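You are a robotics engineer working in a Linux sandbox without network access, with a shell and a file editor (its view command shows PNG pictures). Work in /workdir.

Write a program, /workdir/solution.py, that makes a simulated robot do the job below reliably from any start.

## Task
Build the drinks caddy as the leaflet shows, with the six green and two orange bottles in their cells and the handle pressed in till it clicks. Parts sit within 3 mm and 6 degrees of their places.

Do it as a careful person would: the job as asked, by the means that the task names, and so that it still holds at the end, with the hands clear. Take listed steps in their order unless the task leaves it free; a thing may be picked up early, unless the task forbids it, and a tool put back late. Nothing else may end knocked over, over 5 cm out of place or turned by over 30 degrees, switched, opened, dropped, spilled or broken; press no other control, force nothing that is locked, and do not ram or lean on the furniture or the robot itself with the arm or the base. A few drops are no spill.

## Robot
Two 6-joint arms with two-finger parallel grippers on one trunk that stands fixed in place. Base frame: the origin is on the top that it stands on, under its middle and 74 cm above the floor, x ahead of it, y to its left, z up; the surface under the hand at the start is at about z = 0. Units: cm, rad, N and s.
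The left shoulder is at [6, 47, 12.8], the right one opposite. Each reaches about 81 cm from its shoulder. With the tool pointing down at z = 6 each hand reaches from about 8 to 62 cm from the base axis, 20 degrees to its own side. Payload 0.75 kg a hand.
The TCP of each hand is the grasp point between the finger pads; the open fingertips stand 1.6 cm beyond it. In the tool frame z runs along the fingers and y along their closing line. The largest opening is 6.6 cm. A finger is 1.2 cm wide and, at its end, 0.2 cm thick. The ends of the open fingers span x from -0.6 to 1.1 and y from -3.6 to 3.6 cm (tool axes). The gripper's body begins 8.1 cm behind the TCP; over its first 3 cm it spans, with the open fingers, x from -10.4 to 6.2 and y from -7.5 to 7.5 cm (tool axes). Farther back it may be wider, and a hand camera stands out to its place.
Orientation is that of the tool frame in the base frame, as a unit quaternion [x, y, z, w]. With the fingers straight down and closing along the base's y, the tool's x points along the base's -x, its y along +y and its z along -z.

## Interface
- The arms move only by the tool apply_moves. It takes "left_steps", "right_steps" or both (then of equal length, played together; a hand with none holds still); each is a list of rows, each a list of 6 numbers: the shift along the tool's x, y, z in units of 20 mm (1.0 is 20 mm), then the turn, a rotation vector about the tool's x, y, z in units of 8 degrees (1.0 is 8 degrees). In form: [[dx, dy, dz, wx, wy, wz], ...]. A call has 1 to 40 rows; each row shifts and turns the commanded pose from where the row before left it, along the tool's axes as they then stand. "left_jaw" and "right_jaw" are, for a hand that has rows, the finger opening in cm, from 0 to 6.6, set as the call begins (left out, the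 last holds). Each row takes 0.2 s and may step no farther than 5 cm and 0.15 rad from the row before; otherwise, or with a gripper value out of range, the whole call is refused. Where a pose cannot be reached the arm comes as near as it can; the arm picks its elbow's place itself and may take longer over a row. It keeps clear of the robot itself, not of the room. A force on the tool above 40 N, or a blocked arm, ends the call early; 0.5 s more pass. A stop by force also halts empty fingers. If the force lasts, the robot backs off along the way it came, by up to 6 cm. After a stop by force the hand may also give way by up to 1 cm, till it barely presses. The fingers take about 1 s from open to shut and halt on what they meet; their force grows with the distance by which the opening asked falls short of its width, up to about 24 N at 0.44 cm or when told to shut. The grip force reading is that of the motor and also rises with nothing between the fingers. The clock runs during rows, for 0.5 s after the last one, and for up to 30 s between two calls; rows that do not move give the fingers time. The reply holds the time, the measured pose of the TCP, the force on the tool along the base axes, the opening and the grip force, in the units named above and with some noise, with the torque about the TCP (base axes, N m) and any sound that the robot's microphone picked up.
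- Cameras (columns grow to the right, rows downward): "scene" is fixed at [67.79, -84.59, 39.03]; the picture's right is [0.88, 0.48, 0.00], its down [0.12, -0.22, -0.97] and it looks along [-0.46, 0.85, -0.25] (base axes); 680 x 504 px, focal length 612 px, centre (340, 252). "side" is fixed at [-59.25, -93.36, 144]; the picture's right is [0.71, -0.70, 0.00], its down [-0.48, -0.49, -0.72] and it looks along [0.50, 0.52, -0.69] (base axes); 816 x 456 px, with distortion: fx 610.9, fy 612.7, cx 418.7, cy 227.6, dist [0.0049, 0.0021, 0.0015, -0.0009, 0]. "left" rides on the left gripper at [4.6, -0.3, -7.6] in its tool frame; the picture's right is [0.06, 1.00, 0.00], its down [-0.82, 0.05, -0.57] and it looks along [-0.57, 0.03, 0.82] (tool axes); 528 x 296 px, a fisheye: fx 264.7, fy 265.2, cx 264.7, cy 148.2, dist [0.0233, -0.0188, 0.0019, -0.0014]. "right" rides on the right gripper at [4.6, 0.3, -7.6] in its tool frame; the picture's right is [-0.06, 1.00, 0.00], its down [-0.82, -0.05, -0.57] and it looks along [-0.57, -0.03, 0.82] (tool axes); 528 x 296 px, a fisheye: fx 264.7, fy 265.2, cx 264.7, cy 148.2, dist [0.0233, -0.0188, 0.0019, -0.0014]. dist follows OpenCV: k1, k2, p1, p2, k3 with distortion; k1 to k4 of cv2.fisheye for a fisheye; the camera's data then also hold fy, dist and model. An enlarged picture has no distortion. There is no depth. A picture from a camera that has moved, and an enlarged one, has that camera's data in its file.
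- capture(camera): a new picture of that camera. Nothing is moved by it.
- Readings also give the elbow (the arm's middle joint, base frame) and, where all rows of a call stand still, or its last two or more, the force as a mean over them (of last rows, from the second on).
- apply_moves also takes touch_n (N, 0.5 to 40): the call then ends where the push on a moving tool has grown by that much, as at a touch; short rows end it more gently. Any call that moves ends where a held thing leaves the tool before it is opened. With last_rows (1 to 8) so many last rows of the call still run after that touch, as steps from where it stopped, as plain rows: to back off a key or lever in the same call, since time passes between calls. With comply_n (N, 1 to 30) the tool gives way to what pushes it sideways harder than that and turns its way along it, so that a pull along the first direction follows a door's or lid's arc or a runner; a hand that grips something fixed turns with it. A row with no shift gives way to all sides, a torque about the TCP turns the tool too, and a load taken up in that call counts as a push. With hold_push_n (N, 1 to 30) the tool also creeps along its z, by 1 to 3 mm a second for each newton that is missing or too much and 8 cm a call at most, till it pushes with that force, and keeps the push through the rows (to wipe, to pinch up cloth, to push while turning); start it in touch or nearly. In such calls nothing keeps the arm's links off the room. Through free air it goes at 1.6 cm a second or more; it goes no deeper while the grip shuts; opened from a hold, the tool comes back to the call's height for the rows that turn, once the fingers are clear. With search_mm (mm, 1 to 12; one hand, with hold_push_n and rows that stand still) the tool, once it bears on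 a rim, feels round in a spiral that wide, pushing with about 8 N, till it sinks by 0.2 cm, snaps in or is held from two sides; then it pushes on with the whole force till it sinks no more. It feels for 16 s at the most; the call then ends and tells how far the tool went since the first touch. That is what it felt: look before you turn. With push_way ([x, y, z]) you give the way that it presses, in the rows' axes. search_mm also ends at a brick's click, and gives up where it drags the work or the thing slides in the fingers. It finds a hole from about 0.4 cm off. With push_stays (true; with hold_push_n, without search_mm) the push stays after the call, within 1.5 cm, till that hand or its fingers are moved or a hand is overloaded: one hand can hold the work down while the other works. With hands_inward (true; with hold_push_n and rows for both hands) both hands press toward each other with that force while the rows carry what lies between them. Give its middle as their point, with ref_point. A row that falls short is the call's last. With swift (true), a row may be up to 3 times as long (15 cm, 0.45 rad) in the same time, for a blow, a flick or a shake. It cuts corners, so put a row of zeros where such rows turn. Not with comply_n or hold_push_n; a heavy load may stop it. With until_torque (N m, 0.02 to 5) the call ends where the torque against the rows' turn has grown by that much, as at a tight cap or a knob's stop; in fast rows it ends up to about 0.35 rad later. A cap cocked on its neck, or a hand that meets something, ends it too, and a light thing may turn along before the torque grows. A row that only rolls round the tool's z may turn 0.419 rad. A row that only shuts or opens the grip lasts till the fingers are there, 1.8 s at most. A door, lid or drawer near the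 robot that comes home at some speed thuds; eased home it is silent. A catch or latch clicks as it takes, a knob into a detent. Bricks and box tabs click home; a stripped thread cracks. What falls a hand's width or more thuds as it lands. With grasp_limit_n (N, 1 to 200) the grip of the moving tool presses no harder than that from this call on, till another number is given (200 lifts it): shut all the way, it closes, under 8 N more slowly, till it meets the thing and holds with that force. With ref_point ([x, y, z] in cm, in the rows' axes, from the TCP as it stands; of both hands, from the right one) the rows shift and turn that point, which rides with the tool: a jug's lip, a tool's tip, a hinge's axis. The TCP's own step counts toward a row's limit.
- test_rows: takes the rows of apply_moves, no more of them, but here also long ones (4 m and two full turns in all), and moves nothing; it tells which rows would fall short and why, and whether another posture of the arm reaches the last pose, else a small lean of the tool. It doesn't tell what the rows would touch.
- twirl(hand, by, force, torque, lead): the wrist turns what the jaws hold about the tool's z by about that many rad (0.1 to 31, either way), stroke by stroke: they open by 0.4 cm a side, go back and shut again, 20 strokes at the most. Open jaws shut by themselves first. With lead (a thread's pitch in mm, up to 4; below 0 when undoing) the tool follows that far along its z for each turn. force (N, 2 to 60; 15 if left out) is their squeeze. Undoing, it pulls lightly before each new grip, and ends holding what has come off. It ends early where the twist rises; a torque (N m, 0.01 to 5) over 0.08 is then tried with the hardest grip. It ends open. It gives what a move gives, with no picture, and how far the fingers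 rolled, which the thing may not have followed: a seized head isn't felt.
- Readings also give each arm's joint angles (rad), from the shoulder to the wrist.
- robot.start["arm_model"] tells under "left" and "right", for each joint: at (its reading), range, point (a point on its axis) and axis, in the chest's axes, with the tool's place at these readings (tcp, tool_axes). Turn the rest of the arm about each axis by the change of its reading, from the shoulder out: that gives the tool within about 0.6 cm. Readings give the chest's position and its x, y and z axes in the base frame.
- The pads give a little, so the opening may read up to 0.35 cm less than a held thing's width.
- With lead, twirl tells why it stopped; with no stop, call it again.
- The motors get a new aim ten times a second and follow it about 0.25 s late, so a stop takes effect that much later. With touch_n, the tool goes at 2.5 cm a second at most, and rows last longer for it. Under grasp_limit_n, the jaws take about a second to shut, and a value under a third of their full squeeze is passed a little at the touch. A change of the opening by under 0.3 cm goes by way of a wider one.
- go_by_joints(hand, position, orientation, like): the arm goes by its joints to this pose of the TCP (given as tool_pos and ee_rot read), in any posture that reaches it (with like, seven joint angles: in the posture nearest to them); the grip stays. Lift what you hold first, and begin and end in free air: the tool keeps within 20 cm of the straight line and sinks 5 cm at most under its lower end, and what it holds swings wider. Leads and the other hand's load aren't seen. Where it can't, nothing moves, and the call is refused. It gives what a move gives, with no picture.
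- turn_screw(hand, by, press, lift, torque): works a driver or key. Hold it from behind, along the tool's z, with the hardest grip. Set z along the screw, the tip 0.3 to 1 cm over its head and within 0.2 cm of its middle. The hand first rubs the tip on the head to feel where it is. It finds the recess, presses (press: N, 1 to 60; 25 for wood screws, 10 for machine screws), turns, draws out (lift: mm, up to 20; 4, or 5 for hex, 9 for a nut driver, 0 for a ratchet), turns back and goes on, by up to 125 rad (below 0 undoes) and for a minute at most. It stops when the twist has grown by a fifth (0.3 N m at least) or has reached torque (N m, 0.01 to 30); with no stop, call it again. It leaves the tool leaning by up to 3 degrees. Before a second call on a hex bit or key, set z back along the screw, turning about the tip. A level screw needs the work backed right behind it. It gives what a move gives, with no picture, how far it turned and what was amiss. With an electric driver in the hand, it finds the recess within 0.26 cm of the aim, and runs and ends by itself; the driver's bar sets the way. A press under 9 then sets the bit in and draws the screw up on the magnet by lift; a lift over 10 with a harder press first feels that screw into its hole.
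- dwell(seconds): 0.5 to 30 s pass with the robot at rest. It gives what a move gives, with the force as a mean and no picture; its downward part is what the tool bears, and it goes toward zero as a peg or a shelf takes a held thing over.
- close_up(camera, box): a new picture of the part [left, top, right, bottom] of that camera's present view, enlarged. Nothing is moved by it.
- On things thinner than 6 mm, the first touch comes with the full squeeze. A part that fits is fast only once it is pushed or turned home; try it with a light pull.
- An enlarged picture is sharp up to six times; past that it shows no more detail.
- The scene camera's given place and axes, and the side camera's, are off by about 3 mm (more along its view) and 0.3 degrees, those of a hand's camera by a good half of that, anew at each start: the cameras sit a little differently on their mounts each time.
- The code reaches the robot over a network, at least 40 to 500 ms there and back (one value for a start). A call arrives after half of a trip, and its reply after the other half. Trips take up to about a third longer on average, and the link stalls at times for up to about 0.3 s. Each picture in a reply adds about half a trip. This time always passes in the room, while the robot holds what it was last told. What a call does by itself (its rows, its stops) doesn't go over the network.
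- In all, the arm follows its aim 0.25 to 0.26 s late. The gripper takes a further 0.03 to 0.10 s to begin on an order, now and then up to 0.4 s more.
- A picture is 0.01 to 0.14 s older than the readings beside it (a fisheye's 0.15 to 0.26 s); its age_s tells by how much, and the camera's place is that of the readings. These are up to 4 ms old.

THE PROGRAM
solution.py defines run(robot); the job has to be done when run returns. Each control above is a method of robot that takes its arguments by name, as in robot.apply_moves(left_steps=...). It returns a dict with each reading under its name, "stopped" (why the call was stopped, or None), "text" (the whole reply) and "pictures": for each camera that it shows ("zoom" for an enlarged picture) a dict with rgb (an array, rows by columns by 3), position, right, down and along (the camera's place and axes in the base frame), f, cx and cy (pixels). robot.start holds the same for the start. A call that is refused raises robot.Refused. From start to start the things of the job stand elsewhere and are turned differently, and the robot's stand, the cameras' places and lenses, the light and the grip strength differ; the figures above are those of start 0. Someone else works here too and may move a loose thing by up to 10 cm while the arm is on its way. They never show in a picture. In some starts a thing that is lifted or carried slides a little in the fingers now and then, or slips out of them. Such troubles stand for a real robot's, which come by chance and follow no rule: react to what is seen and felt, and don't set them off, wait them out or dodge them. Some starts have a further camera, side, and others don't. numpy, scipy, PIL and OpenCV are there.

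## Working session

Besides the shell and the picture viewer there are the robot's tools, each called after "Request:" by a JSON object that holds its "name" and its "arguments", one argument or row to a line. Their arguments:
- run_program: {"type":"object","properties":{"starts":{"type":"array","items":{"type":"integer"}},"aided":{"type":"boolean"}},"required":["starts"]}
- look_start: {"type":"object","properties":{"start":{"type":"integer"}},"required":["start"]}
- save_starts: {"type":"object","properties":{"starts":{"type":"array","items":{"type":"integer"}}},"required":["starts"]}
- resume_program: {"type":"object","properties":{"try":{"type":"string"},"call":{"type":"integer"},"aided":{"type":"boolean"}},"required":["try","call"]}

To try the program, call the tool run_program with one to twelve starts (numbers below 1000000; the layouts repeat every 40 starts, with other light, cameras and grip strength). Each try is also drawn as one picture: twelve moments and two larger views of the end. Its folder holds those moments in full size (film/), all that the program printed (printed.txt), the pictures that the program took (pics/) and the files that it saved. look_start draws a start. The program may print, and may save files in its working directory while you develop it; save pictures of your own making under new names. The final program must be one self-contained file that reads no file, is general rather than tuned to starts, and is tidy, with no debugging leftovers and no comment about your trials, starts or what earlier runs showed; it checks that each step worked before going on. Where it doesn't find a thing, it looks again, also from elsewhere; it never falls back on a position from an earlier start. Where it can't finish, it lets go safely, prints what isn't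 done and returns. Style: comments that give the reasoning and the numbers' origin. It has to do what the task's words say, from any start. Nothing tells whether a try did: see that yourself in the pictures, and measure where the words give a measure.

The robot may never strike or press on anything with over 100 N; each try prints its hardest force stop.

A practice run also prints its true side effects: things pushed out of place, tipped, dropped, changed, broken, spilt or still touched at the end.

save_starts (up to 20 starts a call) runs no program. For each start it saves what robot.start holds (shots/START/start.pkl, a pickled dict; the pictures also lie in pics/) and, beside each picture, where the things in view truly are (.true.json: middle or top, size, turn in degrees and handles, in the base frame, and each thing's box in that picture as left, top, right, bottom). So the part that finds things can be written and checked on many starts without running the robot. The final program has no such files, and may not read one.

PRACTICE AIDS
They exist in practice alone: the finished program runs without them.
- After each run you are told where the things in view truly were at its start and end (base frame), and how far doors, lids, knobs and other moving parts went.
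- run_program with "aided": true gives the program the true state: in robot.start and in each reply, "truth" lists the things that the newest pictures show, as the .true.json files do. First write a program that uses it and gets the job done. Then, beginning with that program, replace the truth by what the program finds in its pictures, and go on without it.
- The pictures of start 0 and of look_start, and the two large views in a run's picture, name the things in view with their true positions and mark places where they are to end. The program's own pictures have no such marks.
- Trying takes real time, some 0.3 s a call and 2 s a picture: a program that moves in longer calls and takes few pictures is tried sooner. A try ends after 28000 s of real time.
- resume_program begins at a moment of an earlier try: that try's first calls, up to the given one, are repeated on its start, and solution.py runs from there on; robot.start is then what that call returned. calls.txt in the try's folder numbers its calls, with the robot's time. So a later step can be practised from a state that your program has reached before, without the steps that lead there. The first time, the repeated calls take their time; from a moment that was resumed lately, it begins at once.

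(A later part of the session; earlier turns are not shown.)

```bash
cd /workdir && ls . src dev runs && cat src/a_geom.py src/b_shapes.py
```

```text
.:
dev
pics
runs
shots
solution.py
src
start0
view

dev:
base0.py
bottleprof.py
cal1.py
cal2.py
cal3.py
cal4.py
cal_006_start0.pkl
cal_006_start10.pkl
cal_006_start9.pkl
common.py
dims.py
fr.py
lay.py
log.py
mont.py
plan_view.py

runs:
002_start1
004_start1
005_start0
006_start0
006_start10
006_start9
007_start13
007_start2

src:
a_geom.py
b_shapes.py
c_view.py
d_arm.py
import itertools

import cv2
import numpy as np
from scipy.spatial.transform import Rotation

# --------------------------------------------------------------------------
# Geometry. Lengths are in cm, angles in rad; a pose is a 4 x 4 matrix.
# --------------------------------------------------------------------------

DEG = np.pi / 180
X, Y, Z = np.eye(3)
norm = np.linalg.norm


def turn(vector):
    """Rotation matrix of a rotation vector."""
    return cv2.Rodrigues(np.asarray(vector, float))[0]


def turn_vector(matrix):
    return Rotation.from_matrix(matrix).as_rotvec()


def pose(place=(0, 0, 0), axes=None):
    out = np.eye(4)
    out[:3, 3] = place
    if axes is not None:
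        out[:3, :3] = axes
    return out


def flat_pose(x, y, yaw, z=0.0):
    return pose((x, y, z), turn(yaw * Z))


def yaw_of(frame):
    return np.arctan2(frame[1, 0], frame[0, 0])


def inverse(frame):
    return pose(-frame[:3, :3].T @ frame[:3, 3], frame[:3, :3].T)


def apply(frame, points):
    return np.asarray(points, float) @ frame[:3, :3].T + frame[:3, 3]


def shifted(frame, shift):
    """The pose moved along the base axes."""
    return pose(frame[:3, 3] + shift, frame[:3, :3])


def twist_pose(twist):
    """Pose of a twist: three shifts, then a rotation vector."""
    return pose(twist[:3], turn(twist[3:6]))


def twist_of(frame):
    return np.r_[frame[:3, 3], turn_vector(frame[:3, :3])]


def adjoint(frame):
    """Carries a small twist from the frame's own axes to its parent's."""
    out = np.zeros((6, 6))
    out[:3, :3] = out[3:, 3:] = frame[:3, :3]
    out[:3, 3:] = np.cross(frame[:3, 3], frame[:3, :3].T).T
    return out


def blend(first, second, share):
    """The pose a share of the way from the first to the second."""
    swing = turn_vector(first[:3, :3].T @ second[:3, :3])
    return pose(first[:3, 3] + share * (second[:3, 3] - first[:3, 3]),
                first[:3, :3] @ turn(share * swing))


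def unit(vectors):
    vectors = np.asarray(vectors, float)
    return vectors / np.maximum(norm(vectors, axis=-1, keepdims=True), 1e-9)


def wrap(angle, period=2 * np.pi):
    return (angle + period / 2) % period - period / 2


# --------------------------------------------------------------------------
# The shapes of the things, measured in enlarged pictures. Each has its origin
# in the middle of its foot, x along its length and z up.
# --------------------------------------------------------------------------

BOARD = 0.8                     # caddy walls and floor, base plates of the holders
RIM = 6.2                       # top of the caddy's walls
SOCKET_TOP = 6.6
PLATE_HEIGHT = 7.0              # a divider
PLATE_THICKNESS = 0.6
LONG_HALF, SHORT_HALF = 12.45, 6.05
PITCH = 6.4                     # from cell to cell
RACK_PLACES = (9.0, -9.0, -3.0, 3.0)    # y in the rack: the long divider, the short ones
BOTTLE_HEIGHT, BOTTLE_RADIUS, CAP_RADIUS = 15.2, 2.7, 1.5
HANDLE_HEIGHT = 20.7
BAR_LEVEL = 19.6                # middle of the handle's bar over its feet
BAR_WIDTH = 1.8
LEG_X = 13.85                   # middle of a handle leg and of a socket
SOCKET_FLOOR = 2.0
EDGE_STEP = 0.2                 # spacing of the points on a modelled edge


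def box(x, y, z, colour, bevel=0.06, drawn=True):
    """A box from three ranges; one that is not drawn only hides and blocks."""
    limits = np.sort(np.array([x, y, z], float), axis=1)
    return limits[:, 0], limits[:, 1], colour, bevel, drawn


class Outline:
    """Points on the edges of a shape as one eye sees them."""

    def __init__(self, points, along, outward, contour, edge, colour):
        self.points, self.along, self.outward = points, along, outward
        self.contour, self.edge, self.colour = contour, edge, colour

    def __getitem__(self, keep):
        return Outline(*(field[keep] for field in vars(self).values()))

    def __len__(self):
        return len(self.points)

    def __add__(self, other):
        return Outline(*map(np.concatenate, zip(vars(self).values(), vars(other).values())))


class Edges:
    """Rounded edges, each between two faces."""

    def __init__(self, edges):
        """edges: (points, normal of one face, normal of the other, bevel, colour)."""
        self.points = np.vstack([e[0] for e in edges])
        self.face_a, self.face_b = (
            np.vstack([np.broadcast_to(unit(e[k]), e[0].shape) for e in edges]) for k in (1, 2))
        counts = [len(e[0]) for e in edges]
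        self.bevel = np.repeat([e[3] for e in edges], counts)[:, None]
        self.colour = np.repeat([e[4] for e in edges], counts)
        self.edge = np.repeat(np.arange(len(edges)), counts)
        self.along = unit(np.cross(self.face_a, self.face_b))

    def outline(self, eye):
        to_eye = unit(eye - self.points)
        facing = np.sort([(to_eye * self.face_a).sum(1), (to_eye * self.face_b).sum(1)], axis=0)
        corner = self.face_a + self.face_b
        outward = unit(np.cross(self.along, to_eye))
        outward *= np.where((outward * corner).sum(1) < 0, -1, 1)[:, None]
        contour = facing[0] < 0
        # A rounded edge shows where the ray grazes it, or else in its middle.
        bulge = np.where(contour[:, None], outward, unit(corner))
        points = self.points + self.bevel * (bulge - corner)
        # Beside a face seen nearly edge on, a crease merges with the contour.
        keep = (facing[1] > 0) & (contour | (facing[0] > 0.12))
        return Outline(points, self.along, outward, contour, self.edge, self.colour)[keep]


def line_points(first, last):
    first, last = np.asarray(first, float), np.asarray(last, float)
    count = max(1, int(norm(last - first) / EDGE_STEP))
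    return first + (np.arange(count)[:, None] + 0.5) / count * (last - first)


class BoxShape:
    """A thing made of boxes."""

    def __init__(self, boxes):
        self.low = np.array([b[0] for b in boxes])
        self.high = np.array([b[1] for b in boxes])
        self.colours = [b[2] for b in boxes]
        self.middle = (self.low.min(0) + self.high.max(0)) / 2
        self.radius = norm(self.high.max(0) - self.middle)
        edges = []
        for (low, high, colour, bevel, drawn), axis, sign_a, sign_b in itertools.product(
                boxes, range(3), (-1, 1), (-1, 1)):
            along, face_a, face_b = np.roll(np.eye(3), -axis, axis=0) * [[1], [sign_a], [sign_b]]
            half = (high - low) / 2
            middle = low + half * (1 + face_a + face_b)
            points = line_points(middle - along * half, middle + along * half)
            # Where another box joins on, there is no edge.
            joined = np.minimum(self.distance(points + 0.04 * face_a - 0.02 * face_b),
                                self.distance(points + 0.04 * face_b - 0.02 * face_a)) < 0
            if drawn and not joined.all():
                edges.append((points[~joined], face_a, face_b, bevel, colour))
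        self.edges = Edges(edges) if edges else None

    def outline(self, eye):
        outline = self.edges.outline(eye)
        return outline[~self.hides(eye, outline.points, shrink=0.07, spare=0.5)]

    def distance(self, points):
        """Signed distance from the surface."""
        points = points[..., None, :]
        beyond = np.maximum(self.low - points, points - self.high)
        return (norm(np.maximum(beyond, 0), axis=-1) + np.minimum(beyond.max(-1), 0)).min(-1)

    def hides(self, eye, points, shrink=0.0, spare=0.1):
        """Which points lie behind the shape, by more than the spare length."""
        ray = (points - eye)[:, None, :] + 1e-9
        near, far = (self.low + shrink - eye) / ray, (self.high - shrink - eye) / ray
        enter, leave = np.minimum(near, far).max(2), np.maximum(near, far).min(2)
        return ((enter < leave) & (leave > 0) & (enter < 1 - spare / norm(ray, axis=2))).any(1)


class BottleShape:
    """A bottle; its glass hardly shows, so label, drink and cap are outlined."""

    DRUMS = np.array([(BOTTLE_RADIUS, 0.0, 10.6), (2.35, 10.6, 11.7), (1.9, 11.7, 12.6),
                      (CAP_RADIUS, 12.6, BOTTLE_HEIGHT)])          # radius, foot, top
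    SIDES = (((2.71, 1.4), (2.71, 8.8)), ((2.4, 10.5), (1.85, 11.7)),
             ((CAP_RADIUS, 13.8), (CAP_RADIUS, 15.1)))             # (radius, z) to (radius, z)
    middle = np.array([0, 0, BOTTLE_HEIGHT / 2])
    radius = 8.1

    def __init__(self, colour):
        self.colour = colour
        edges = []
        for radius, level, face, bevel in ((CAP_RADIUS, BOTTLE_HEIGHT, Z, 0.12), (2.5, 0.2, -Z, 0.3)):
            angles = np.linspace(0, 2 * np.pi, 4 * int(1.6 * radius / EDGE_STEP), endpoint=False)
            for arc in np.split(angles, 4):
                radial = np.c_[np.cos(arc), np.sin(arc), 0 * arc]
                edges.append((radius * radial + level * Z, radial, face, bevel, colour))
        self.edges = Edges(edges)

    def outline(self, eye):
        outline = self.edges.outline(eye)
        for number, (((r0, z0), (r1, z1)), sign) in enumerate(itertools.product(self.SIDES, (-1, 1))):
            # The ray grazes a cone along one of its straight lines.
            slope = (r1 - r0) / (z1 - z0)
            cosine = (r0 + slope * (eye[2] - z0)) / max(norm(eye[:2]), 1e-6)
            if abs(cosine) < 0.9:
                angle = np.arctan2(eye[1], eye[0]) + sign * np.arccos(cosine)
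                radial = np.array([np.cos(angle), np.sin(angle), 0])
                points = line_points(r0 * radial + z0 * Z, r1 * radial + z1 * Z)
                count = len(points)
                outline += Outline(points, np.tile(unit(slope * radial + Z), (count, 1)),
                                   np.tile(unit(radial - slope * Z), (count, 1)), np.ones(count, bool),
                                   np.full(count, 8 + number), np.full(count, self.colour))
        return outline[~self.hides(eye, outline.points, shrink=0.3, spare=0.8)]

    def distance(self, points):
        radius, foot, top = self.DRUMS.T
        across = norm(points[..., :2], axis=-1)[..., None] - radius
        along = np.maximum(foot - points[..., 2:], points[..., 2:] - top)
        return (np.hypot(np.maximum(across, 0), np.maximum(along, 0))
                + np.minimum(np.maximum(across, along), 0)).min(-1)

    def hides(self, eye, points, shrink=0.0, spare=0.1):
        radius, foot, top = self.DRUMS.T
        ray = points - eye + 1e-9
        flat = (ray[:, :2] ** 2).sum(1)[:, None]
        nearest = -(ray[:, :2] @ eye[:2])[:, None] / flat
        chord = nearest ** 2 - (eye[:2] @ eye[:2] - (radius - shrink) ** 2) / flat
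        half = np.sqrt(np.maximum(chord, 0))
        lower, upper = (foot + shrink - eye[2]) / ray[:, 2:], (top - shrink - eye[2]) / ray[:, 2:]
        enter = np.maximum(nearest - half, np.minimum(lower, upper))
        leave = np.minimum(nearest + half, np.maximum(lower, upper))
        return ((enter < leave) & (leave > 0) & (enter < 1 - spare / norm(ray, axis=1)[:, None])).any(1)


def caddy_shape():
    """An open box, 25 x 12.2 inside, with pairs of ribs for the dividers and a socket at each end."""
    boxes = [box((-13.3, 13.3), (-6.9, 6.9), (0, BOARD), "brown")]
    wall = (BOARD, RIM)
    for s in (-1, 1):
        boxes += [box((-13.3, 13.3), (6.1 * s, 6.9 * s), wall, "brown"),
                  box((12.5 * s, 13.3 * s), (-6.1, 6.1), wall, "brown"),
                  box((13.3 * s, 14.68 * s), (-1.33, 1.33), (2.2, SOCKET_TOP), "black", 0.03)]
        for rib in (np.array([0.35, 0.75]), np.array([-0.35, -0.75])):
            boxes.append(box((12.1 * s, 12.5 * s), rib, wall, "brown", drawn=False))
            boxes += [box(x + rib, (5.7 * s, 6.1 * s), wall, "brown", drawn=False) for x in (-PITCH, 0, PITCH)]
    return BoxShape(boxes)


def divider_shape(half, slots, slots_up):
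    """A plate with slots 0.7 wide through half its height."""
    thick = (-PLATE_THICKNESS / 2, PLATE_THICKNESS / 2)
    lower, upper = (0, PLATE_HEIGHT / 2), (PLATE_HEIGHT / 2, PLATE_HEIGHT)
    cuts = np.r_[-half, np.add.outer(slots, (-0.35, 0.35)).ravel(), half].reshape(-1, 2)
    return BoxShape([box((-half, half), thick, lower if slots_up else upper, "wood")]
                    + [box(x, thick, upper if slots_up else lower, "wood") for x in cuts])


def rack_shape():
    pegs = [box((x - 0.8, x + 0.8), (y + 0.38 * s, y + 0.98 * s), (BOARD, 2.6), "wood", drawn=False)
            for x, y, s in itertools.product((-4.2, 4.2), RACK_PLACES, (-1, 1))]
    return BoxShape([box((-7, 7), (-11, 11), (0, BOARD), "wood")] + pegs)


def handle_shape():
    legs = [box((s * (LEG_X - 0.5), s * (LEG_X + 0.5)), (-1, 1), (0, HANDLE_HEIGHT), "black") for s in (-1, 1)]
    half = BAR_WIDTH / 2
    return BoxShape(legs + [box((0.5 - LEG_X, LEG_X - 0.5), (-half, half),
                                (BAR_LEVEL - half, BAR_LEVEL + half), "wood", 0.4)])


def stand_shape():
    cheeks = [box((x - 1.5, x + 1.5), (1.08 * s, 1.88 * s), (BOARD, 4.0), "wood", drawn=False)
              for x, s in itertools.product((-LEG_X, LEG_X), (-1, 1))]
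    return BoxShape([box((-16.5, 16.5), (-3.5, 3.5), (0, BOARD), "wood")] + cheeks)
```

```bash
cd /workdir && cat src/c_view.py src/d_arm.py
```

```text
# --------------------------------------------------------------------------
# Pictures, and fitting a shape's outline to the edges in one
# --------------------------------------------------------------------------

class Lens:
    """Maps points in a camera's frame (right, down, along) to pixels."""

    def __init__(self, picture):
        self.height, self.width = picture["rgb"].shape[:2]
        self.focus = np.array([picture["f"], picture.get("fy", picture["f"])])
        # The given centre counts from a pixel's corner, arrays from its middle.
        self.centre = np.array([picture["cx"], picture["cy"]]) - 0.5
        self.model = picture.get("model")
        self.dist = picture.get("dist")

    def project(self, points):
        depth = np.maximum(points[..., 2:], 1e-3)
        flat = points[..., :2] / depth
        if self.model == "fisheye":
            radius = np.maximum(norm(flat, axis=-1, keepdims=True), 1e-9)
            angle = np.arctan(radius)
            flat = flat * angle / radius * np.polyval(np.r_[self.dist[::-1], 1], angle ** 2)
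        elif self.dist is not None:
            k1, k2, p1, p2, k3 = self.dist
            flat = np.clip(flat, -2, 2)
            square = (flat ** 2).sum(-1, keepdims=True)
            skew = np.array([p2, p1])
            flat = flat * (np.polyval([k3, k2, k1, 1], square) + 2 * (flat @ skew)[..., None]) + square * skew
        return flat * self.focus + self.centre

    def shows(self, pixels, border=3):
        return ((pixels >= border) & (pixels < np.array([self.width, self.height]) - 1 - border)).all(-1)


def sample(image, pixels):
    """Values of an image at an M x N x 2 array of pixel positions."""
    return cv2.remap(image, np.ascontiguousarray(pixels, np.float32), None, cv2.INTER_LINEAR,
                     borderMode=cv2.BORDER_REPLICATE)


def ramp(values, zero, one):
    return np.clip((values - zero) / (one - zero), 0, 1)


def tints(rgb):
    """Log ratios red/green and green/blue, which shade and exposure leave alone."""
    logs = np.log(rgb + 6.0)
    return logs[..., :2] - logs[..., 1:]


class Picture:
    """A picture with maps of how well each pixel suits each colour."""

    def __init__(self, picture, table_tint):
        self.lens = Lens(picture)
        self.rgb = cv2.GaussianBlur(np.asarray(picture["rgb"], np.float32), (0, 0), 0.7)
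        grey = self.rgb.mean(2)
        self.bright = np.percentile(grey[::4, ::4], 92)
        # Tints count from the table's, which takes out the camera's colour cast.
        red, yellow = np.moveaxis(tints(self.rgb) - np.float32(table_tint), 2, 0)
        light = grey / self.bright
        self.colours = {
            "green": ramp(-red, 0.2, 0.45),
            "orange": ramp(red, 0.3, 0.45) * ramp(red + yellow, 0.7, 1.0),
            "brown": ramp(red, 0.1, 0.22) * ramp(red + yellow, 1.3, 0.95),
            "wood": ramp(red + yellow, 0.06, 0.2) * ramp(red, 0.4, 0.25) * ramp(red, -0.08, 0.0),
            "black": ramp(light, 0.55, 0.35) * ramp(np.abs(red), 0.35, 0.2),
        }

    def edges_across(self, pixels, normals, outline, reach, stride):
        """Looks for edges along each normal, up to reach steps of stride pixels either way.

        Gives, for each point and step, how clear an edge there is (0 to 1) and its offset in pixels.
        """
        steps = np.arange(-reach - 2, reach + 3) * stride
        line = pixels[:, None] + steps[:, None] * normals[:, None]
        aside = normals[:, None, ::-1] * [1, -1] * max(stride, 1.2)
        rgb = self.rgb if stride <= 1 else cv2.GaussianBlur(self.rgb, (0, 0), 0.5 * stride)
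        left, middle, right = (sample(rgb, line + k * aside) for k in (-1, 0, 1))
        profile = (left + middle + right) / 3
        slope = norm(profile[:, 2:] - profile[:, :-2], axis=2)
        before, here, after = slope[:, :-2], slope[:, 1:-1], slope[:, 2:]
        peak = (here >= before) & (here > after)
        offsets = steps[2:-2] + stride * peak * (before - after) / np.minimum(2 * (before + after) - 4 * here, -1e-6)
        # Clear means a step of a tenth in brightness, running the way the model's edge runs.
        contrast = (here / (norm(profile[:, 2:-2], axis=2) + 0.3 * self.bright)) ** 2
        crossing = norm(left - right, axis=2)[:, 2:-2] / (here + 1e-6)
        clear = peak * contrast / (contrast + 0.045 ** 2) * ramp(crossing, 0.9, 0.4)
        for colour in set(outline.colour):
            mine = outline.colour == colour
            suits = sample(self.colours[colour], line[mine])
            inside = np.maximum(suits[:, :-4], suits[:, 1:-3])
            outside = np.maximum(suits[:, 4:], suits[:, 3:-1])
            clear[mine] *= 0.1 + 0.9 * np.where(outline.contour[mine, None], inside, np.minimum(inside, outside))
        return clear, offsets


class Trace:
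    """A shape's visible outline at one pose in a picture, and how it moves with that pose."""

    def __init__(self, lens, shape, placed, hidden, spacing=4.0):
        outline = shape.outline(inverse(placed)[:3, 3])
        outline = outline[lens.shows(lens.project(apply(placed, outline.points)))]
        pixels = lens.project(apply(placed, outline.points))
        motion = np.stack([lens.project(apply(placed, outline.points + 0.01 * axis)) - pixels
                           for axis in (X, Y, Z)], axis=2) / 0.01
        along = np.einsum("npk,nk->np", motion, outline.along)
        # Thin the points out to an even spacing in the picture.
        marks = np.cumsum(norm(along, axis=1)) * EDGE_STEP // spacing
        keep = np.flatnonzero(np.diff(marks, prepend=0) > 0)
        keep = keep[~hidden(outline.points[keep])]
        self.outline, self.pixels, motion = outline[keep], pixels[keep], motion[keep]
        normals = unit(along[keep, ::-1] * [1, -1])
        gain = np.einsum("np,npk->nk", normals, motion)
        sign = np.where((gain * self.outline.outward).sum(1) < 0, -1, 1)[:, None]
        self.normals, gain = normals * sign, gain * sign
        self.scale = norm(gain, axis=1)                         # pixels per cm
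        self.jacobian = np.c_[gain, np.cross(self.outline.points, gain)]

    def weights(self, found):
        """Inverse variances; the points of one edge share a bias, so they count as about two."""
        count = np.bincount(self.outline.edge, found)[self.outline.edge]
        bias = np.hypot(0.3, self.scale * np.where(self.outline.contour, 0.015, 0.03))
        return found / (0.4 ** 2 + count * bias ** 2 / 2)


class Match:
    """The pose that a picture gives a shape, with the information it holds on it."""

    def __init__(self, placed, information, pull, support, count):
        self.placed, self.information, self.pull = placed, information, pull
        self.support, self.count = support, count


def nearest_edges(clear, offsets, expected, width):
    """For each point, the clearest edge near its expected offset: weight and offset."""
    weight = clear * np.exp(-0.5 * ((offsets - expected[:, None]) / width[:, None]) ** 2)
    best = weight.argmax(1)[:, None]
    return np.take_along_axis(weight, best, 1)[:, 0], np.take_along_axis(offsets, best, 1)[:, 0]


def settle(trace, clear, offsets, twist, prior, prior_twist, widths):
    """Least squares on the nearest edges, with a tolerance that narrows from pass to pass."""
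    for width in widths:
        found, target = nearest_edges(clear, offsets, trace.jacobian @ twist, np.hypot(width, 0.03 * trace.scale))
        weighted = trace.jacobian.T * trace.weights(found)
        information = weighted @ trace.jacobian
        twist = np.linalg.solve(information + prior, weighted @ target + prior @ prior_twist)
    return twist, found, information, weighted @ target


def likely_twists(picture, trace, spread, rng, draws=1500):
    """Searches the whole spread of a pose for the places where most of the outline lies on edges.

    Each draw pins the least certain point to one of the edges near it, which
    narrows down the other points, and goes on so till all are pinned.
    """
    jacobian, prior = trace.jacobian, np.linalg.inv(spread)
    sigma = np.sqrt(np.einsum("nk,kl,nl->n", jacobian, spread, jacobian))
    span = 3 * np.percentile(sigma, 90) + 3
    stride = max(1.0, span / 50)
    reach = int(span / stride)
    clear, offsets = picture.edges_across(trace.pixels, trace.normals, trace.outline, reach, stride)
    soft = np.pad(cv2.GaussianBlur(clear, (7, 1), 1.2), ((0, 0), (1, 1)))
    best = [np.zeros(6)]
    for _ in range(6):
        twists, left = np.zeros((draws // 6, 6)), spread.copy()
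        for _ in range(9):
            variance = np.einsum("nk,kl,nl->n", jacobian, left, jacobian)
            point = np.argmax(variance * rng.random(len(variance)) ** 2 * clear.max(1))
            total = variance[point] + (0.7 * stride) ** 2
            gap = offsets[point] - (twists @ jacobian[point])[:, None]
            odds = np.cumsum((clear[point] ** 2 + 0.002) * np.exp(-0.5 * gap ** 2 / total) + 1e-30, axis=1)
            chosen = (odds < rng.random((len(odds), 1)) * odds[:, -1:]).sum(1)
            gain = left @ jacobian[point] / total
            twists += gap[np.arange(len(gap)), chosen][:, None] * gain
            left -= np.outer(gain, gain) * total
        columns = np.clip(np.rint(twists @ jacobian.T / stride).astype(int) + reach + 1, 0, 2 * reach + 2)
        best += list(twists[np.argsort(-soft[np.arange(len(soft)), columns].sum(1))[:2]])
    results = [settle(trace, clear, offsets, twist, prior, np.zeros(6), stride * np.array([2.5, 1.8, 1.2]))[:2]
               for twist in best]
    results.sort(key=lambda r: 0.5 * r[0] @ prior @ r[0] - r[1].sum())
    distinct = []
    for twist, _ in results:
        if all(np.abs(jacobian @ (twist - other)).max() > 3 * stride for other in distinct):
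            distinct.append(twist)
    return distinct[:3], stride


def match_outline(picture, shape, expected, spread, hidden):
    """Fits a shape near its expected pose in the camera's frame; None if too little of it is in view.

    spread is the covariance of that pose in the shape's own axes, and hidden
    tells which points of the shape lie behind other things.
    """
    trace = Trace(picture.lens, shape, expected, hidden)
    if len(trace.pixels) < 12:
        return None
    prior = np.linalg.inv(spread)
    starts, stride = likely_twists(picture, trace, spread, np.random.default_rng(0))
    best, best_score = None, -np.inf
    for twist in starts:
        placed = expected
        for widths in ((3.0 * stride, 2.0 * stride, 1.5), (1.8, 1.2, 1.0)):
            placed = placed @ twist_pose(twist)
            trace = Trace(picture.lens, shape, placed, hidden)
            if len(trace.pixels) < 12:
                break
            clear, offsets = picture.edges_across(trace.pixels, trace.normals, trace.outline, int(2.5 * widths[0]), 1.0)
            back = twist_of(inverse(placed) @ expected)
            twist, found, information, pull = settle(trace, clear, offsets, np.zeros(6), prior, back, widths)
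        else:
            score = (found - 0.2).sum() - 0.5 * (twist - back) @ prior @ (twist - back)
            if score > best_score:
                best_score = score
                best = Match(placed @ twist_pose(twist), information, pull - information @ twist,
                             found.mean(), len(found))
    return best


# --------------------------------------------------------------------------
# The arms' kinematics
# --------------------------------------------------------------------------

class Kinematics:
    """A waist, a shoulder, an elbow and a ball wrist (roll, pitch, roll), taken from the arm model.

    Angles are those of the readings without the unused third one, and the left
    arm's mirrored joints count the way the right arm's do.
    """

    def __init__(self, model, chest):
        used = [0, 1, 3, 4, 5, 6]
        points = np.array(model["point"])[used] + chest
        self.shoulder = points[1]
        self.upper, self.fore = norm(points[2] - points[1]), norm(points[4] - points[2])
        self.hand = norm(np.array(model["tcp"]) + chest - points[4])
        mirror = np.sign(model["axis"][0][2])
        self.signs = np.array([mirror, 1, 1, mirror, 1, mirror])
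        self.limits = np.array(model["range"])[used]
        at = np.array(model["at"])[used] * self.signs
        upper = turn(-at[0] * Z) @ (points[2] - points[1])
        self.crook = np.arctan2(upper[0], upper[2]) - at[1]     # the elbow sits ahead of the upper arm

    def solve(self, tool, spare=0.0):
        """Joint angles for a tool pose, and the room left to the limits (below 0: out of reach).

        The room is in cm, a joint's being counted at the hand's length.
        """
        x, y, z = tool[:3, 3] - self.hand * tool[:3, 2] - self.shoulder
        span = np.sqrt(x * x + y * y + z * z)
        waist, line = np.arctan2(y, x), np.arctan2(np.hypot(x, y), z)
        gap = self.upper ** 2 - self.fore ** 2
        upper = line - np.arccos(min(1, (span ** 2 + gap) / (2 * self.upper * span)))
        fore = line + np.arccos(np.clip((span ** 2 - gap) / (2 * self.fore * span), -1, 1))
        wrist = (turn(waist * Z) @ turn(fore * Y)).T @ tool[:3, :3]
        angles = np.array([waist, upper - self.crook, fore - upper + self.crook,
                           np.arctan2(wrist[1, 2], wrist[0, 2]), np.arccos(np.clip(wrist[2, 2], -1, 1)),
                           np.arctan2(wrist[2, 1], -wrist[2, 0])])
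        # With the wrist nearly straight its two rolls line up and would have to spin.
        slack = min((angles - self.limits[:, 0]).min(), (self.limits[:, 1] - angles).min(), angles[4] - 0.2)
        return angles, min(self.hand * slack, self.upper + self.fore - 0.3 - span)

    def chain(self, angles):
        """The tool's pose, a point on each joint's axis, and the axes."""
        lengths = (0, self.upper, self.fore, 0, self.hand, 0)
        crooks = (0, self.crook, -self.crook, 0, 0, 0)
        frame, place, points, axes = np.eye(3), self.shoulder, [], []
        for angle, axis, length, crook in zip(angles, (Z, Y, Y, Z, Y, Z), lengths, crooks):
            points.append(place)
            axes.append(frame @ axis)
            frame = frame @ turn((angle + crook) * axis)
            place = place + length * frame[:, 2]
        return pose(place, frame), np.array(points), np.array(axes)

    def jacobian(self, angles):
        """The tool's twist, in its own axes, for each joint's turn."""
        tool, points, axes = self.chain(angles)
        return np.c_[np.cross(axes, tool[:3, 3] - points) @ tool[:3, :3], axes @ tool[:3, :3]].T
```

```bash
cd /workdir && cat dev/common.py dev/log.py dev/base0.py dev/dims.py dev/lay.py; cat solution.py | tail -80
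```

```text
import sys,os,glob,json,pickle,time
sys.path.insert(0,'/workdir/dev')
for _f in sorted(glob.glob('/workdir/src/*.py')): exec(compile(open(_f).read(),_f,'exec'))
from mont import mont
np.set_printoptions(precision=2,suppress=True,linewidth=170)
def load_run(d):
    L=pickle.load(open(d+'/log.pkl','rb'));fs=sorted(glob.glob(d+'/pics/*.png'),key=lambda f:int(os.path.basename(f).split('_')[0]))
    for c,p in L[0][2]['pictures'].items(): p['file']=f'{d}/pics/000_{c}.png'
    fs=[f for f in fs if not os.path.basename(f).startswith('000_')];k=0
    for n,a,r in L[1:]:
        for c,p in r['pictures'].items():
            if k<len(fs):
                assert fs[k].endswith(c+'.png'),(fs[k],c);p['file']=fs[k]
            k+=1
    return L
def with_rgb(p):
    p=dict(p);p['rgb']=np.ascontiguousarray(cv2.imread(p['file'])[...,::-1]);return p
def cam_pose(p):
    U,_,V=np.linalg.svd(np.c_[p['right'],p['down'],p['along']]);return pose(p['position'],U@V)
nothing=lambda P:np.zeros(len(P),bool)
def draw(im,lens,shape,placed,hidden=nothing,col=(255,0,255),k=1):
    t=Trace(lens,shape,placed,hidden,4.0)
    for p in t.pixels: cv2.circle(im,tuple(np.rint(((p+.5)*k-.5)*16).astype(int)),8,col,-1,cv2.LINE_AA,4)
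import pickle as _pickle
class Logged:
    """Development only: records every call and reply."""
    def __init__(s,robot):
        s._r=robot;s.start=robot.start;s.Refused=robot.Refused;s.log=[('start',{},s._slim(robot.start))]
    def _slim(s,r):
        r=dict(r);r['pictures']={k:{a:b for a,b in v.items() if a!='rgb'} for k,v in r.get('pictures',{}).items()};return r
    def __getattr__(s,n):
        def f(**k):
            r=getattr(s._r,n)(**k);s.log.append((n,k,s._slim(r)));return r
        return f
    def save(s):
        _pickle.dump(s.log,open('log.pkl','wb'))
import numpy as np, cv2
from scipy.spatial.transform import Rotation as Rot
def tool_R(az,tilt,roll=0.0):
    R0=np.array([[-1,0,0],[0,1,0],[0,0,-1.]])
    az,tilt,roll=np.radians([az,tilt,roll])
    return Rot.from_euler('z',az).as_matrix()@Rot.from_euler('y',-tilt).as_matrix()@R0@Rot.from_euler('z',roll).as_matrix()
class Hand:
    def __init__(s,robot,side):
        s.r=robot;s.side=side;s.sync(robot.start)
    def sync(s,r):
        s.p=np.array(r[s.side+'_tool_pos'],float);s.R=Rot.from_quat(r[s.side+'_ee_rot']).as_matrix()
    def rows(s,p,R,step=3.0,rstep=0.12):
        n=int(max(1,np.ceil(np.linalg.norm(p-s.p)/step),np.ceil(Rot.from_matrix(s.R.T@R).magnitude()/rstep)))
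        w=Rot.from_matrix(s.R.T@R).as_rotvec()/n; d=(p-s.p)/n; out=[];Rc=s.R
        for i in range(n):
            out.append([float(v) for v in np.r_[Rc.T@d/2,w/np.radians(8)]]);Rc=Rc@Rot.from_rotvec(w).as_matrix()
        return out
    def go(s,p,R=None,step=3.0,still=0,quiet=False,**k):
        p=np.array(p,float);R=s.R if R is None else R
        rows=s.rows(p,R,step)+[[0]*6]*still
        for i in range(0,len(rows),40):
            r=s.r.apply_moves(**{s.side+'_steps':rows[i:i+40]},**k)
        s.p,s.R=p,R;s.last=r
        if not quiet or r['stopped']: print(s.side,'go',p.round(2),'err',(r[s.side+'_tool_pos']-p).round(2),np.degrees(Rot.from_matrix(Rot.from_quat(r[s.side+'_ee_rot']).as_matrix()@R.T).as_rotvec()).round(2),r['stopped'],r[s.side+'_ft_force'],r['t'])
        if r['stopped']: s.sync(r)
        return r
def proj(c,P):
    d=np.array(P,float)-c['position'];x,y,z=d@c['right'],d@c['down'],d@c['along']
    if c.get('model')=='fisheye':
        r=np.hypot(x,y);t=np.arctan2(r,z);return c['cx']+c['f']*t*x/r,c['cy']+c['f']*t*y/r
    return c['cx']+c['f']*x/z,c['cy']+c['f']*y/z
def zoom(robot,cam,c,P,w,h=None):
    H,W=c['rgb'].shape[:2];h=h or w*H/W
    u,v=proj(c,P);u=np.clip(u,w/2,W-w/2);v=np.clip(v,h/2,H-h/2)
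    return robot.close_up(camera=cam,box=[int(u-w/2),int(v-h/2),int(u+w/2),int(v+h/2)])
def ik(side,p,R):
    sg=1 if side=='right' else -1
    w=p-19.974*R[:,2]-np.array([6,-47*sg,12.8]);d=np.linalg.norm(w)
    if d>60.0: return None
    q1=np.arctan2(w[1],w[0]);a=np.arctan2(np.hypot(w[0],w[1]),w[2])
    b=np.arccos((30.594**2+d*d-900)/(2*30.594*d));c=np.arccos((900+d*d-30.594**2)/(60*d))
    q2=a-b-0.1974;q4=a+c-q2
    M=(Rot.from_euler('ZY',[q1,a+c]).as_matrix().T@R)
    q5,q6,q7=Rot.from_matrix(M).as_euler('ZYZ')
    q=np.array([sg*q1,q2,0,q4,sg*q5,q6,sg*q7])
    if q2>1.2 or q6>2.15 or abs(q7)>3.0 or q6<0.3: return None
    return q
from common import *
def dims(shape,items,fixed,width=2.0,show=True):
    """items: (Picture, placed, hidden). Least squares on every distinct coordinate of the shape's edges."""
    E=shape.edges;keys={};per={}
    for e in np.unique(E.edge):
        i=np.flatnonzero(E.edge==e)[0];per[e]=[]
        for f in(E.face_a[i],E.face_b[i]):
            ax=int(np.abs(f).argmax());v=E.points[i,ax];k=('xyz'[ax],round(float(abs(v)),2),str(E.colour[i]))
            per[e].append((keys.setdefault(k,len(keys)),ax,np.sign(v) if ax<2 else 1))
    n=len(keys)+1;d=np.zeros(n);D=[]
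    for pic,pl,hid in items:
        t=Trace(pic.lens,shape,pl,hid,3.0)
        if len(t.pixels)<20: continue
        cl,of=pic.edges_across(t.pixels,t.normals,t.outline,int(6+.3*t.scale.max()),1.0)
        B=np.zeros((len(cl),n))
        for j,e in enumerate(t.outline.edge):
            for k,ax,s in per[e]: B[j,k]+=s*t.jacobian[j,ax]
        g=sample(pic.rgb,t.pixels[:,None]+t.normals[:,None]*np.array([-2,2])[:,None]).mean(2)
        B[:,-1]=np.tanh(np.log(g[:,0]+5)-np.log(g[:,1]+5))
        D.append([t,cl,of,B,np.zeros(6)])
    for it in range(12):
        H=np.diag([1e8 if k[:2] in fixed else 1/.3**2 for k in keys]+[1.]);b=np.zeros(n);bk=[]
        for t,cl,of,B,tw in D:
            f,tg=nearest_edges(cl,of,t.jacobian@tw+B@d,np.hypot(1,.1*t.scale)*(width if it<4 else 0.8));w=t.weights(f)
            J=t.jacobian;Hi=np.linalg.inv(J.T*w@J+np.diag([1,1,1,400,400,400]));JB=J.T*w@B;Jr=J.T*w@tg
            H+=B.T*w@B-JB.T@Hi@JB;b+=B.T*w@tg-JB.T@Hi@Jr;bk.append((Hi,JB,Jr))
        d=np.linalg.solve(H,b)
        for x,(Hi,JB,Jr) in zip(D,bk): x[4]=Hi@(Jr-JB@d)
    s=np.sqrt(np.diag(np.linalg.inv(H)))
    print('; '.join(f'{k[0]}{k[1]}{k[2][:2]}->{k[1]+d[i]:.3f}({s[i]:.3f})' for k,i in sorted(keys.items())),'| dark bias px %.2f'%d[-1],len(D))
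if __name__=='__main__':
    items=[]
    for f in glob.glob('dev/cal_*.pkl'):
        for o in pickle.load(open(f,'rb')):
            if o['sup']>.6: items.append((Picture(with_rgb(o['pic']),o['tint']),o['placed'],nothing))
    dims(caddy_shape(),items[::2],[('y',6.9),('z',0.0)])
import json,glob,pickle,numpy as np
def truth(s):
    T={}
    for f in glob.glob(f'/workdir/shots/{s}/pics/*.true.json'):
        for t in json.load(open(f))['things']:
            T[(t['name'],tuple(t.get('centre',t.get('top',[0]))))]=t
    return list(T.values())
if __name__=='__main__':
  for s in range(40):
    T=truth(s); d=pickle.load(open(f'shots/{s}/start.pkl','rb'))
    print(s,list(d['pictures']),d['pictures']['scene']['position'],d['pictures']['scene']['f'],d['pictures']['scene']['rgb'].shape,d['pictures']['left']['rgb'].shape,d['pictures']['left']['f'],d['pictures']['left'].get('model'),d['chest position'],d['arm_model']['left']['point'][1])
    for t in sorted(T,key=lambda t:t['name']):
        if 'bottle' in t['name']: continue
        print('    ',t['name'],t['centre'],t['size'],t['yaw'],{k:v for k,v in t.items() if k not in('name','centre','size','yaw','box','tilt')})
    print('    ',[(t['name'][0],t['centre'][:2]) for t in T if 'bottle' in t['name']],set(tuple(t['size']) for t in T if 'bottle' in t['name']))
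def tool_R(az,tilt,roll=0.0):
    R0=np.array([[-1,0,0],[0,1,0],[0,0,-1.]])
    az,tilt,roll=np.radians([az,tilt,roll])
    return Rot.from_euler('z',az).as_matrix()@Rot.from_euler('y',-tilt).as_matrix()@R0@Rot.from_euler('z',roll).as_matrix()
class Hand:
    def __init__(s,robot,side):
        s.r=robot;s.side=side;s.sync(robot.start)
    def sync(s,r):
        s.p=np.array(r[s.side+'_tool_pos'],float);s.R=Rot.from_quat(r[s.side+'_ee_rot']).as_matrix()
    def rows(s,p,R,step=3.0,rstep=0.12):
        n=int(max(1,np.ceil(np.linalg.norm(p-s.p)/step),np.ceil(Rot.from_matrix(s.R.T@R).magnitude()/rstep)))
        w=Rot.from_matrix(s.R.T@R).as_rotvec()/n; d=(p-s.p)/n; out=[];Rc=s.R
        for i in range(n):
            out.append([float(v) for v in np.r_[Rc.T@d/2,w/np.radians(8)]]);Rc=Rc@Rot.from_rotvec(w).as_matrix()
        return out
    def go(s,p,R=None,step=3.0,still=0,quiet=False,**k):
        p=np.array(p,float);R=s.R if R is None else R
        rows=s.rows(p,R,step)+[[0]*6]*still
        for i in range(0,len(rows),40):
            r=s.r.apply_moves(**{s.side+'_steps':rows[i:i+40]},**k)
        s.p,s.R=p,R;s.last=r
        if not quiet or r['stopped']: print(s.side,'go',p.round(2),'err',(r[s.side+'_tool_pos']-p).round(2),np.degrees(Rot.from_matrix(Rot.from_quat(r[s.side+'_ee_rot']).as_matrix()@R.T).as_rotvec()).round(2),r['stopped'],r[s.side+'_ft_force'],r['t'])
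        if r['stopped']: s.sync(r)
        return r
def proj(c,P):
    d=np.array(P,float)-c['position'];x,y,z=d@c['right'],d@c['down'],d@c['along']
    if c.get('model')=='fisheye':
        r=np.hypot(x,y);t=np.arctan2(r,z);return c['cx']+c['f']*t*x/r,c['cy']+c['f']*t*y/r
    return c['cx']+c['f']*x/z,c['cy']+c['f']*y/z
def zoom(robot,cam,c,P,w,h=None):
    H,W=c['rgb'].shape[:2];h=h or w*H/W
    u,v=proj(c,P);u=np.clip(u,w/2,W-w/2);v=np.clip(v,h/2,H-h/2)
    return robot.close_up(camera=cam,box=[int(u-w/2),int(v-h/2),int(u+w/2),int(v+h/2)])
def ik(side,p,R):
    sg=1 if side=='right' else -1
    w=p-19.974*R[:,2]-np.array([6,-47*sg,12.8]);d=np.linalg.norm(w)
    if d>60.0: return None
    q1=np.arctan2(w[1],w[0]);a=np.arctan2(np.hypot(w[0],w[1]),w[2])
    b=np.arccos((30.594**2+d*d-900)/(2*30.594*d));c=np.arccos((900+d*d-30.594**2)/(60*d))
    q2=a-b-0.1974;q4=a+c-q2
    M=(Rot.from_euler('ZY',[q1,a+c]).as_matrix().T@R)
    q5,q6,q7=Rot.from_matrix(M).as_euler('ZYZ')
    q=np.array([sg*q1,q2,0,q4,sg*q5,q6,sg*q7])
    if q2>1.2 or q6>2.15 or abs(q7)>3.0 or q6<0.3: return None
    return q
def run(robot):
    robot=Logged(robot)
    try: main(robot)
    finally: robot.save()
def main(robot):
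    H={s:Hand(robot,s) for s in('left','right')}
    T={t['name']:t for t in robot.start['truth']}
    park={'left':([22,55,33],tool_R(0,0)),'right':([24,-55,33],tool_R(-20,0))}
    for s in H: H[s].go(H[s].p*[1,1,0]+[0,0,25],quiet=True);H[s].go(*park[s],quiet=True)
    for cam in('scene','side'):
        sc=robot.start['pictures'][cam]
        for n,w in(('drinks caddy',33),('divider holder',36),('caddy handle',42)):
            c=np.array(T[n]['centre']);zoom(robot,cam,sc,c+[0,0,2*(n[1]=='i')],sc['f']*w/np.linalg.norm(c-sc['position']))
        robot.capture(camera=cam)
    h=H['left']
    def look(P,az,tilt,dist,w):
        R=tool_R(az,tilt);p=P-dist*R@unit([-.33,0,.94])-R@[4.6,0,-7.6]
        h.go(p,R,still=2,quiet=True);c=robot.capture(camera='left')['pictures']['left'];zoom(robot,'left',c,P,w,w)
    D=np.array(T['divider holder']['centre']);C=np.array(T['drinks caddy']['centre'])
    look(D+[0,0,3],0,5,34,220)
    look(D+[0,0,3],-40,10,30,240)
    look(C,-50,10,34,240)
    look(C,-20,0,34,240)
    look(np.array(T['caddy handle']['centre']),-20,30,38,280)
    h.go([28,42,28],tool_R(-10,0),quiet=True)
    for w in(6.6,4.5,2.5,0.6,0):
        h.go(h.p,still=6,left_jaw=w,quiet=True);robot.close_up(camera='left',box=[134,10,394,270])
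    k=Kinematics(robot.start['arm_model']['left'],np.array(robot.start['chest position']))
    out=[]
    for p,R in(([30,25,28],tool_R(-70,0)),([34,-2,28],tool_R(-60,35))):
        r=h.go(p,R,quiet=True);q=k.solve(pose(h.p,h.R))[0]
        for d in [1]*8+[0]*2+[-1]*12+[0]*5+[1]*10:
            q=q+0.004*d;F=k.chain(q)[0];r=h.go(F[:3,3],F[:3,:3],quiet=True)
            out.append((r['t'],d,q,k.solve(pose(r['left_tool_pos'],Rot.from_quat(r['left_ee_rot']).as_matrix()))[0],r['left_joint angles'],r['left_ft_force'],r['left_torque']))
    _pickle.dump(out,open('fric.pkl','wb'))
```

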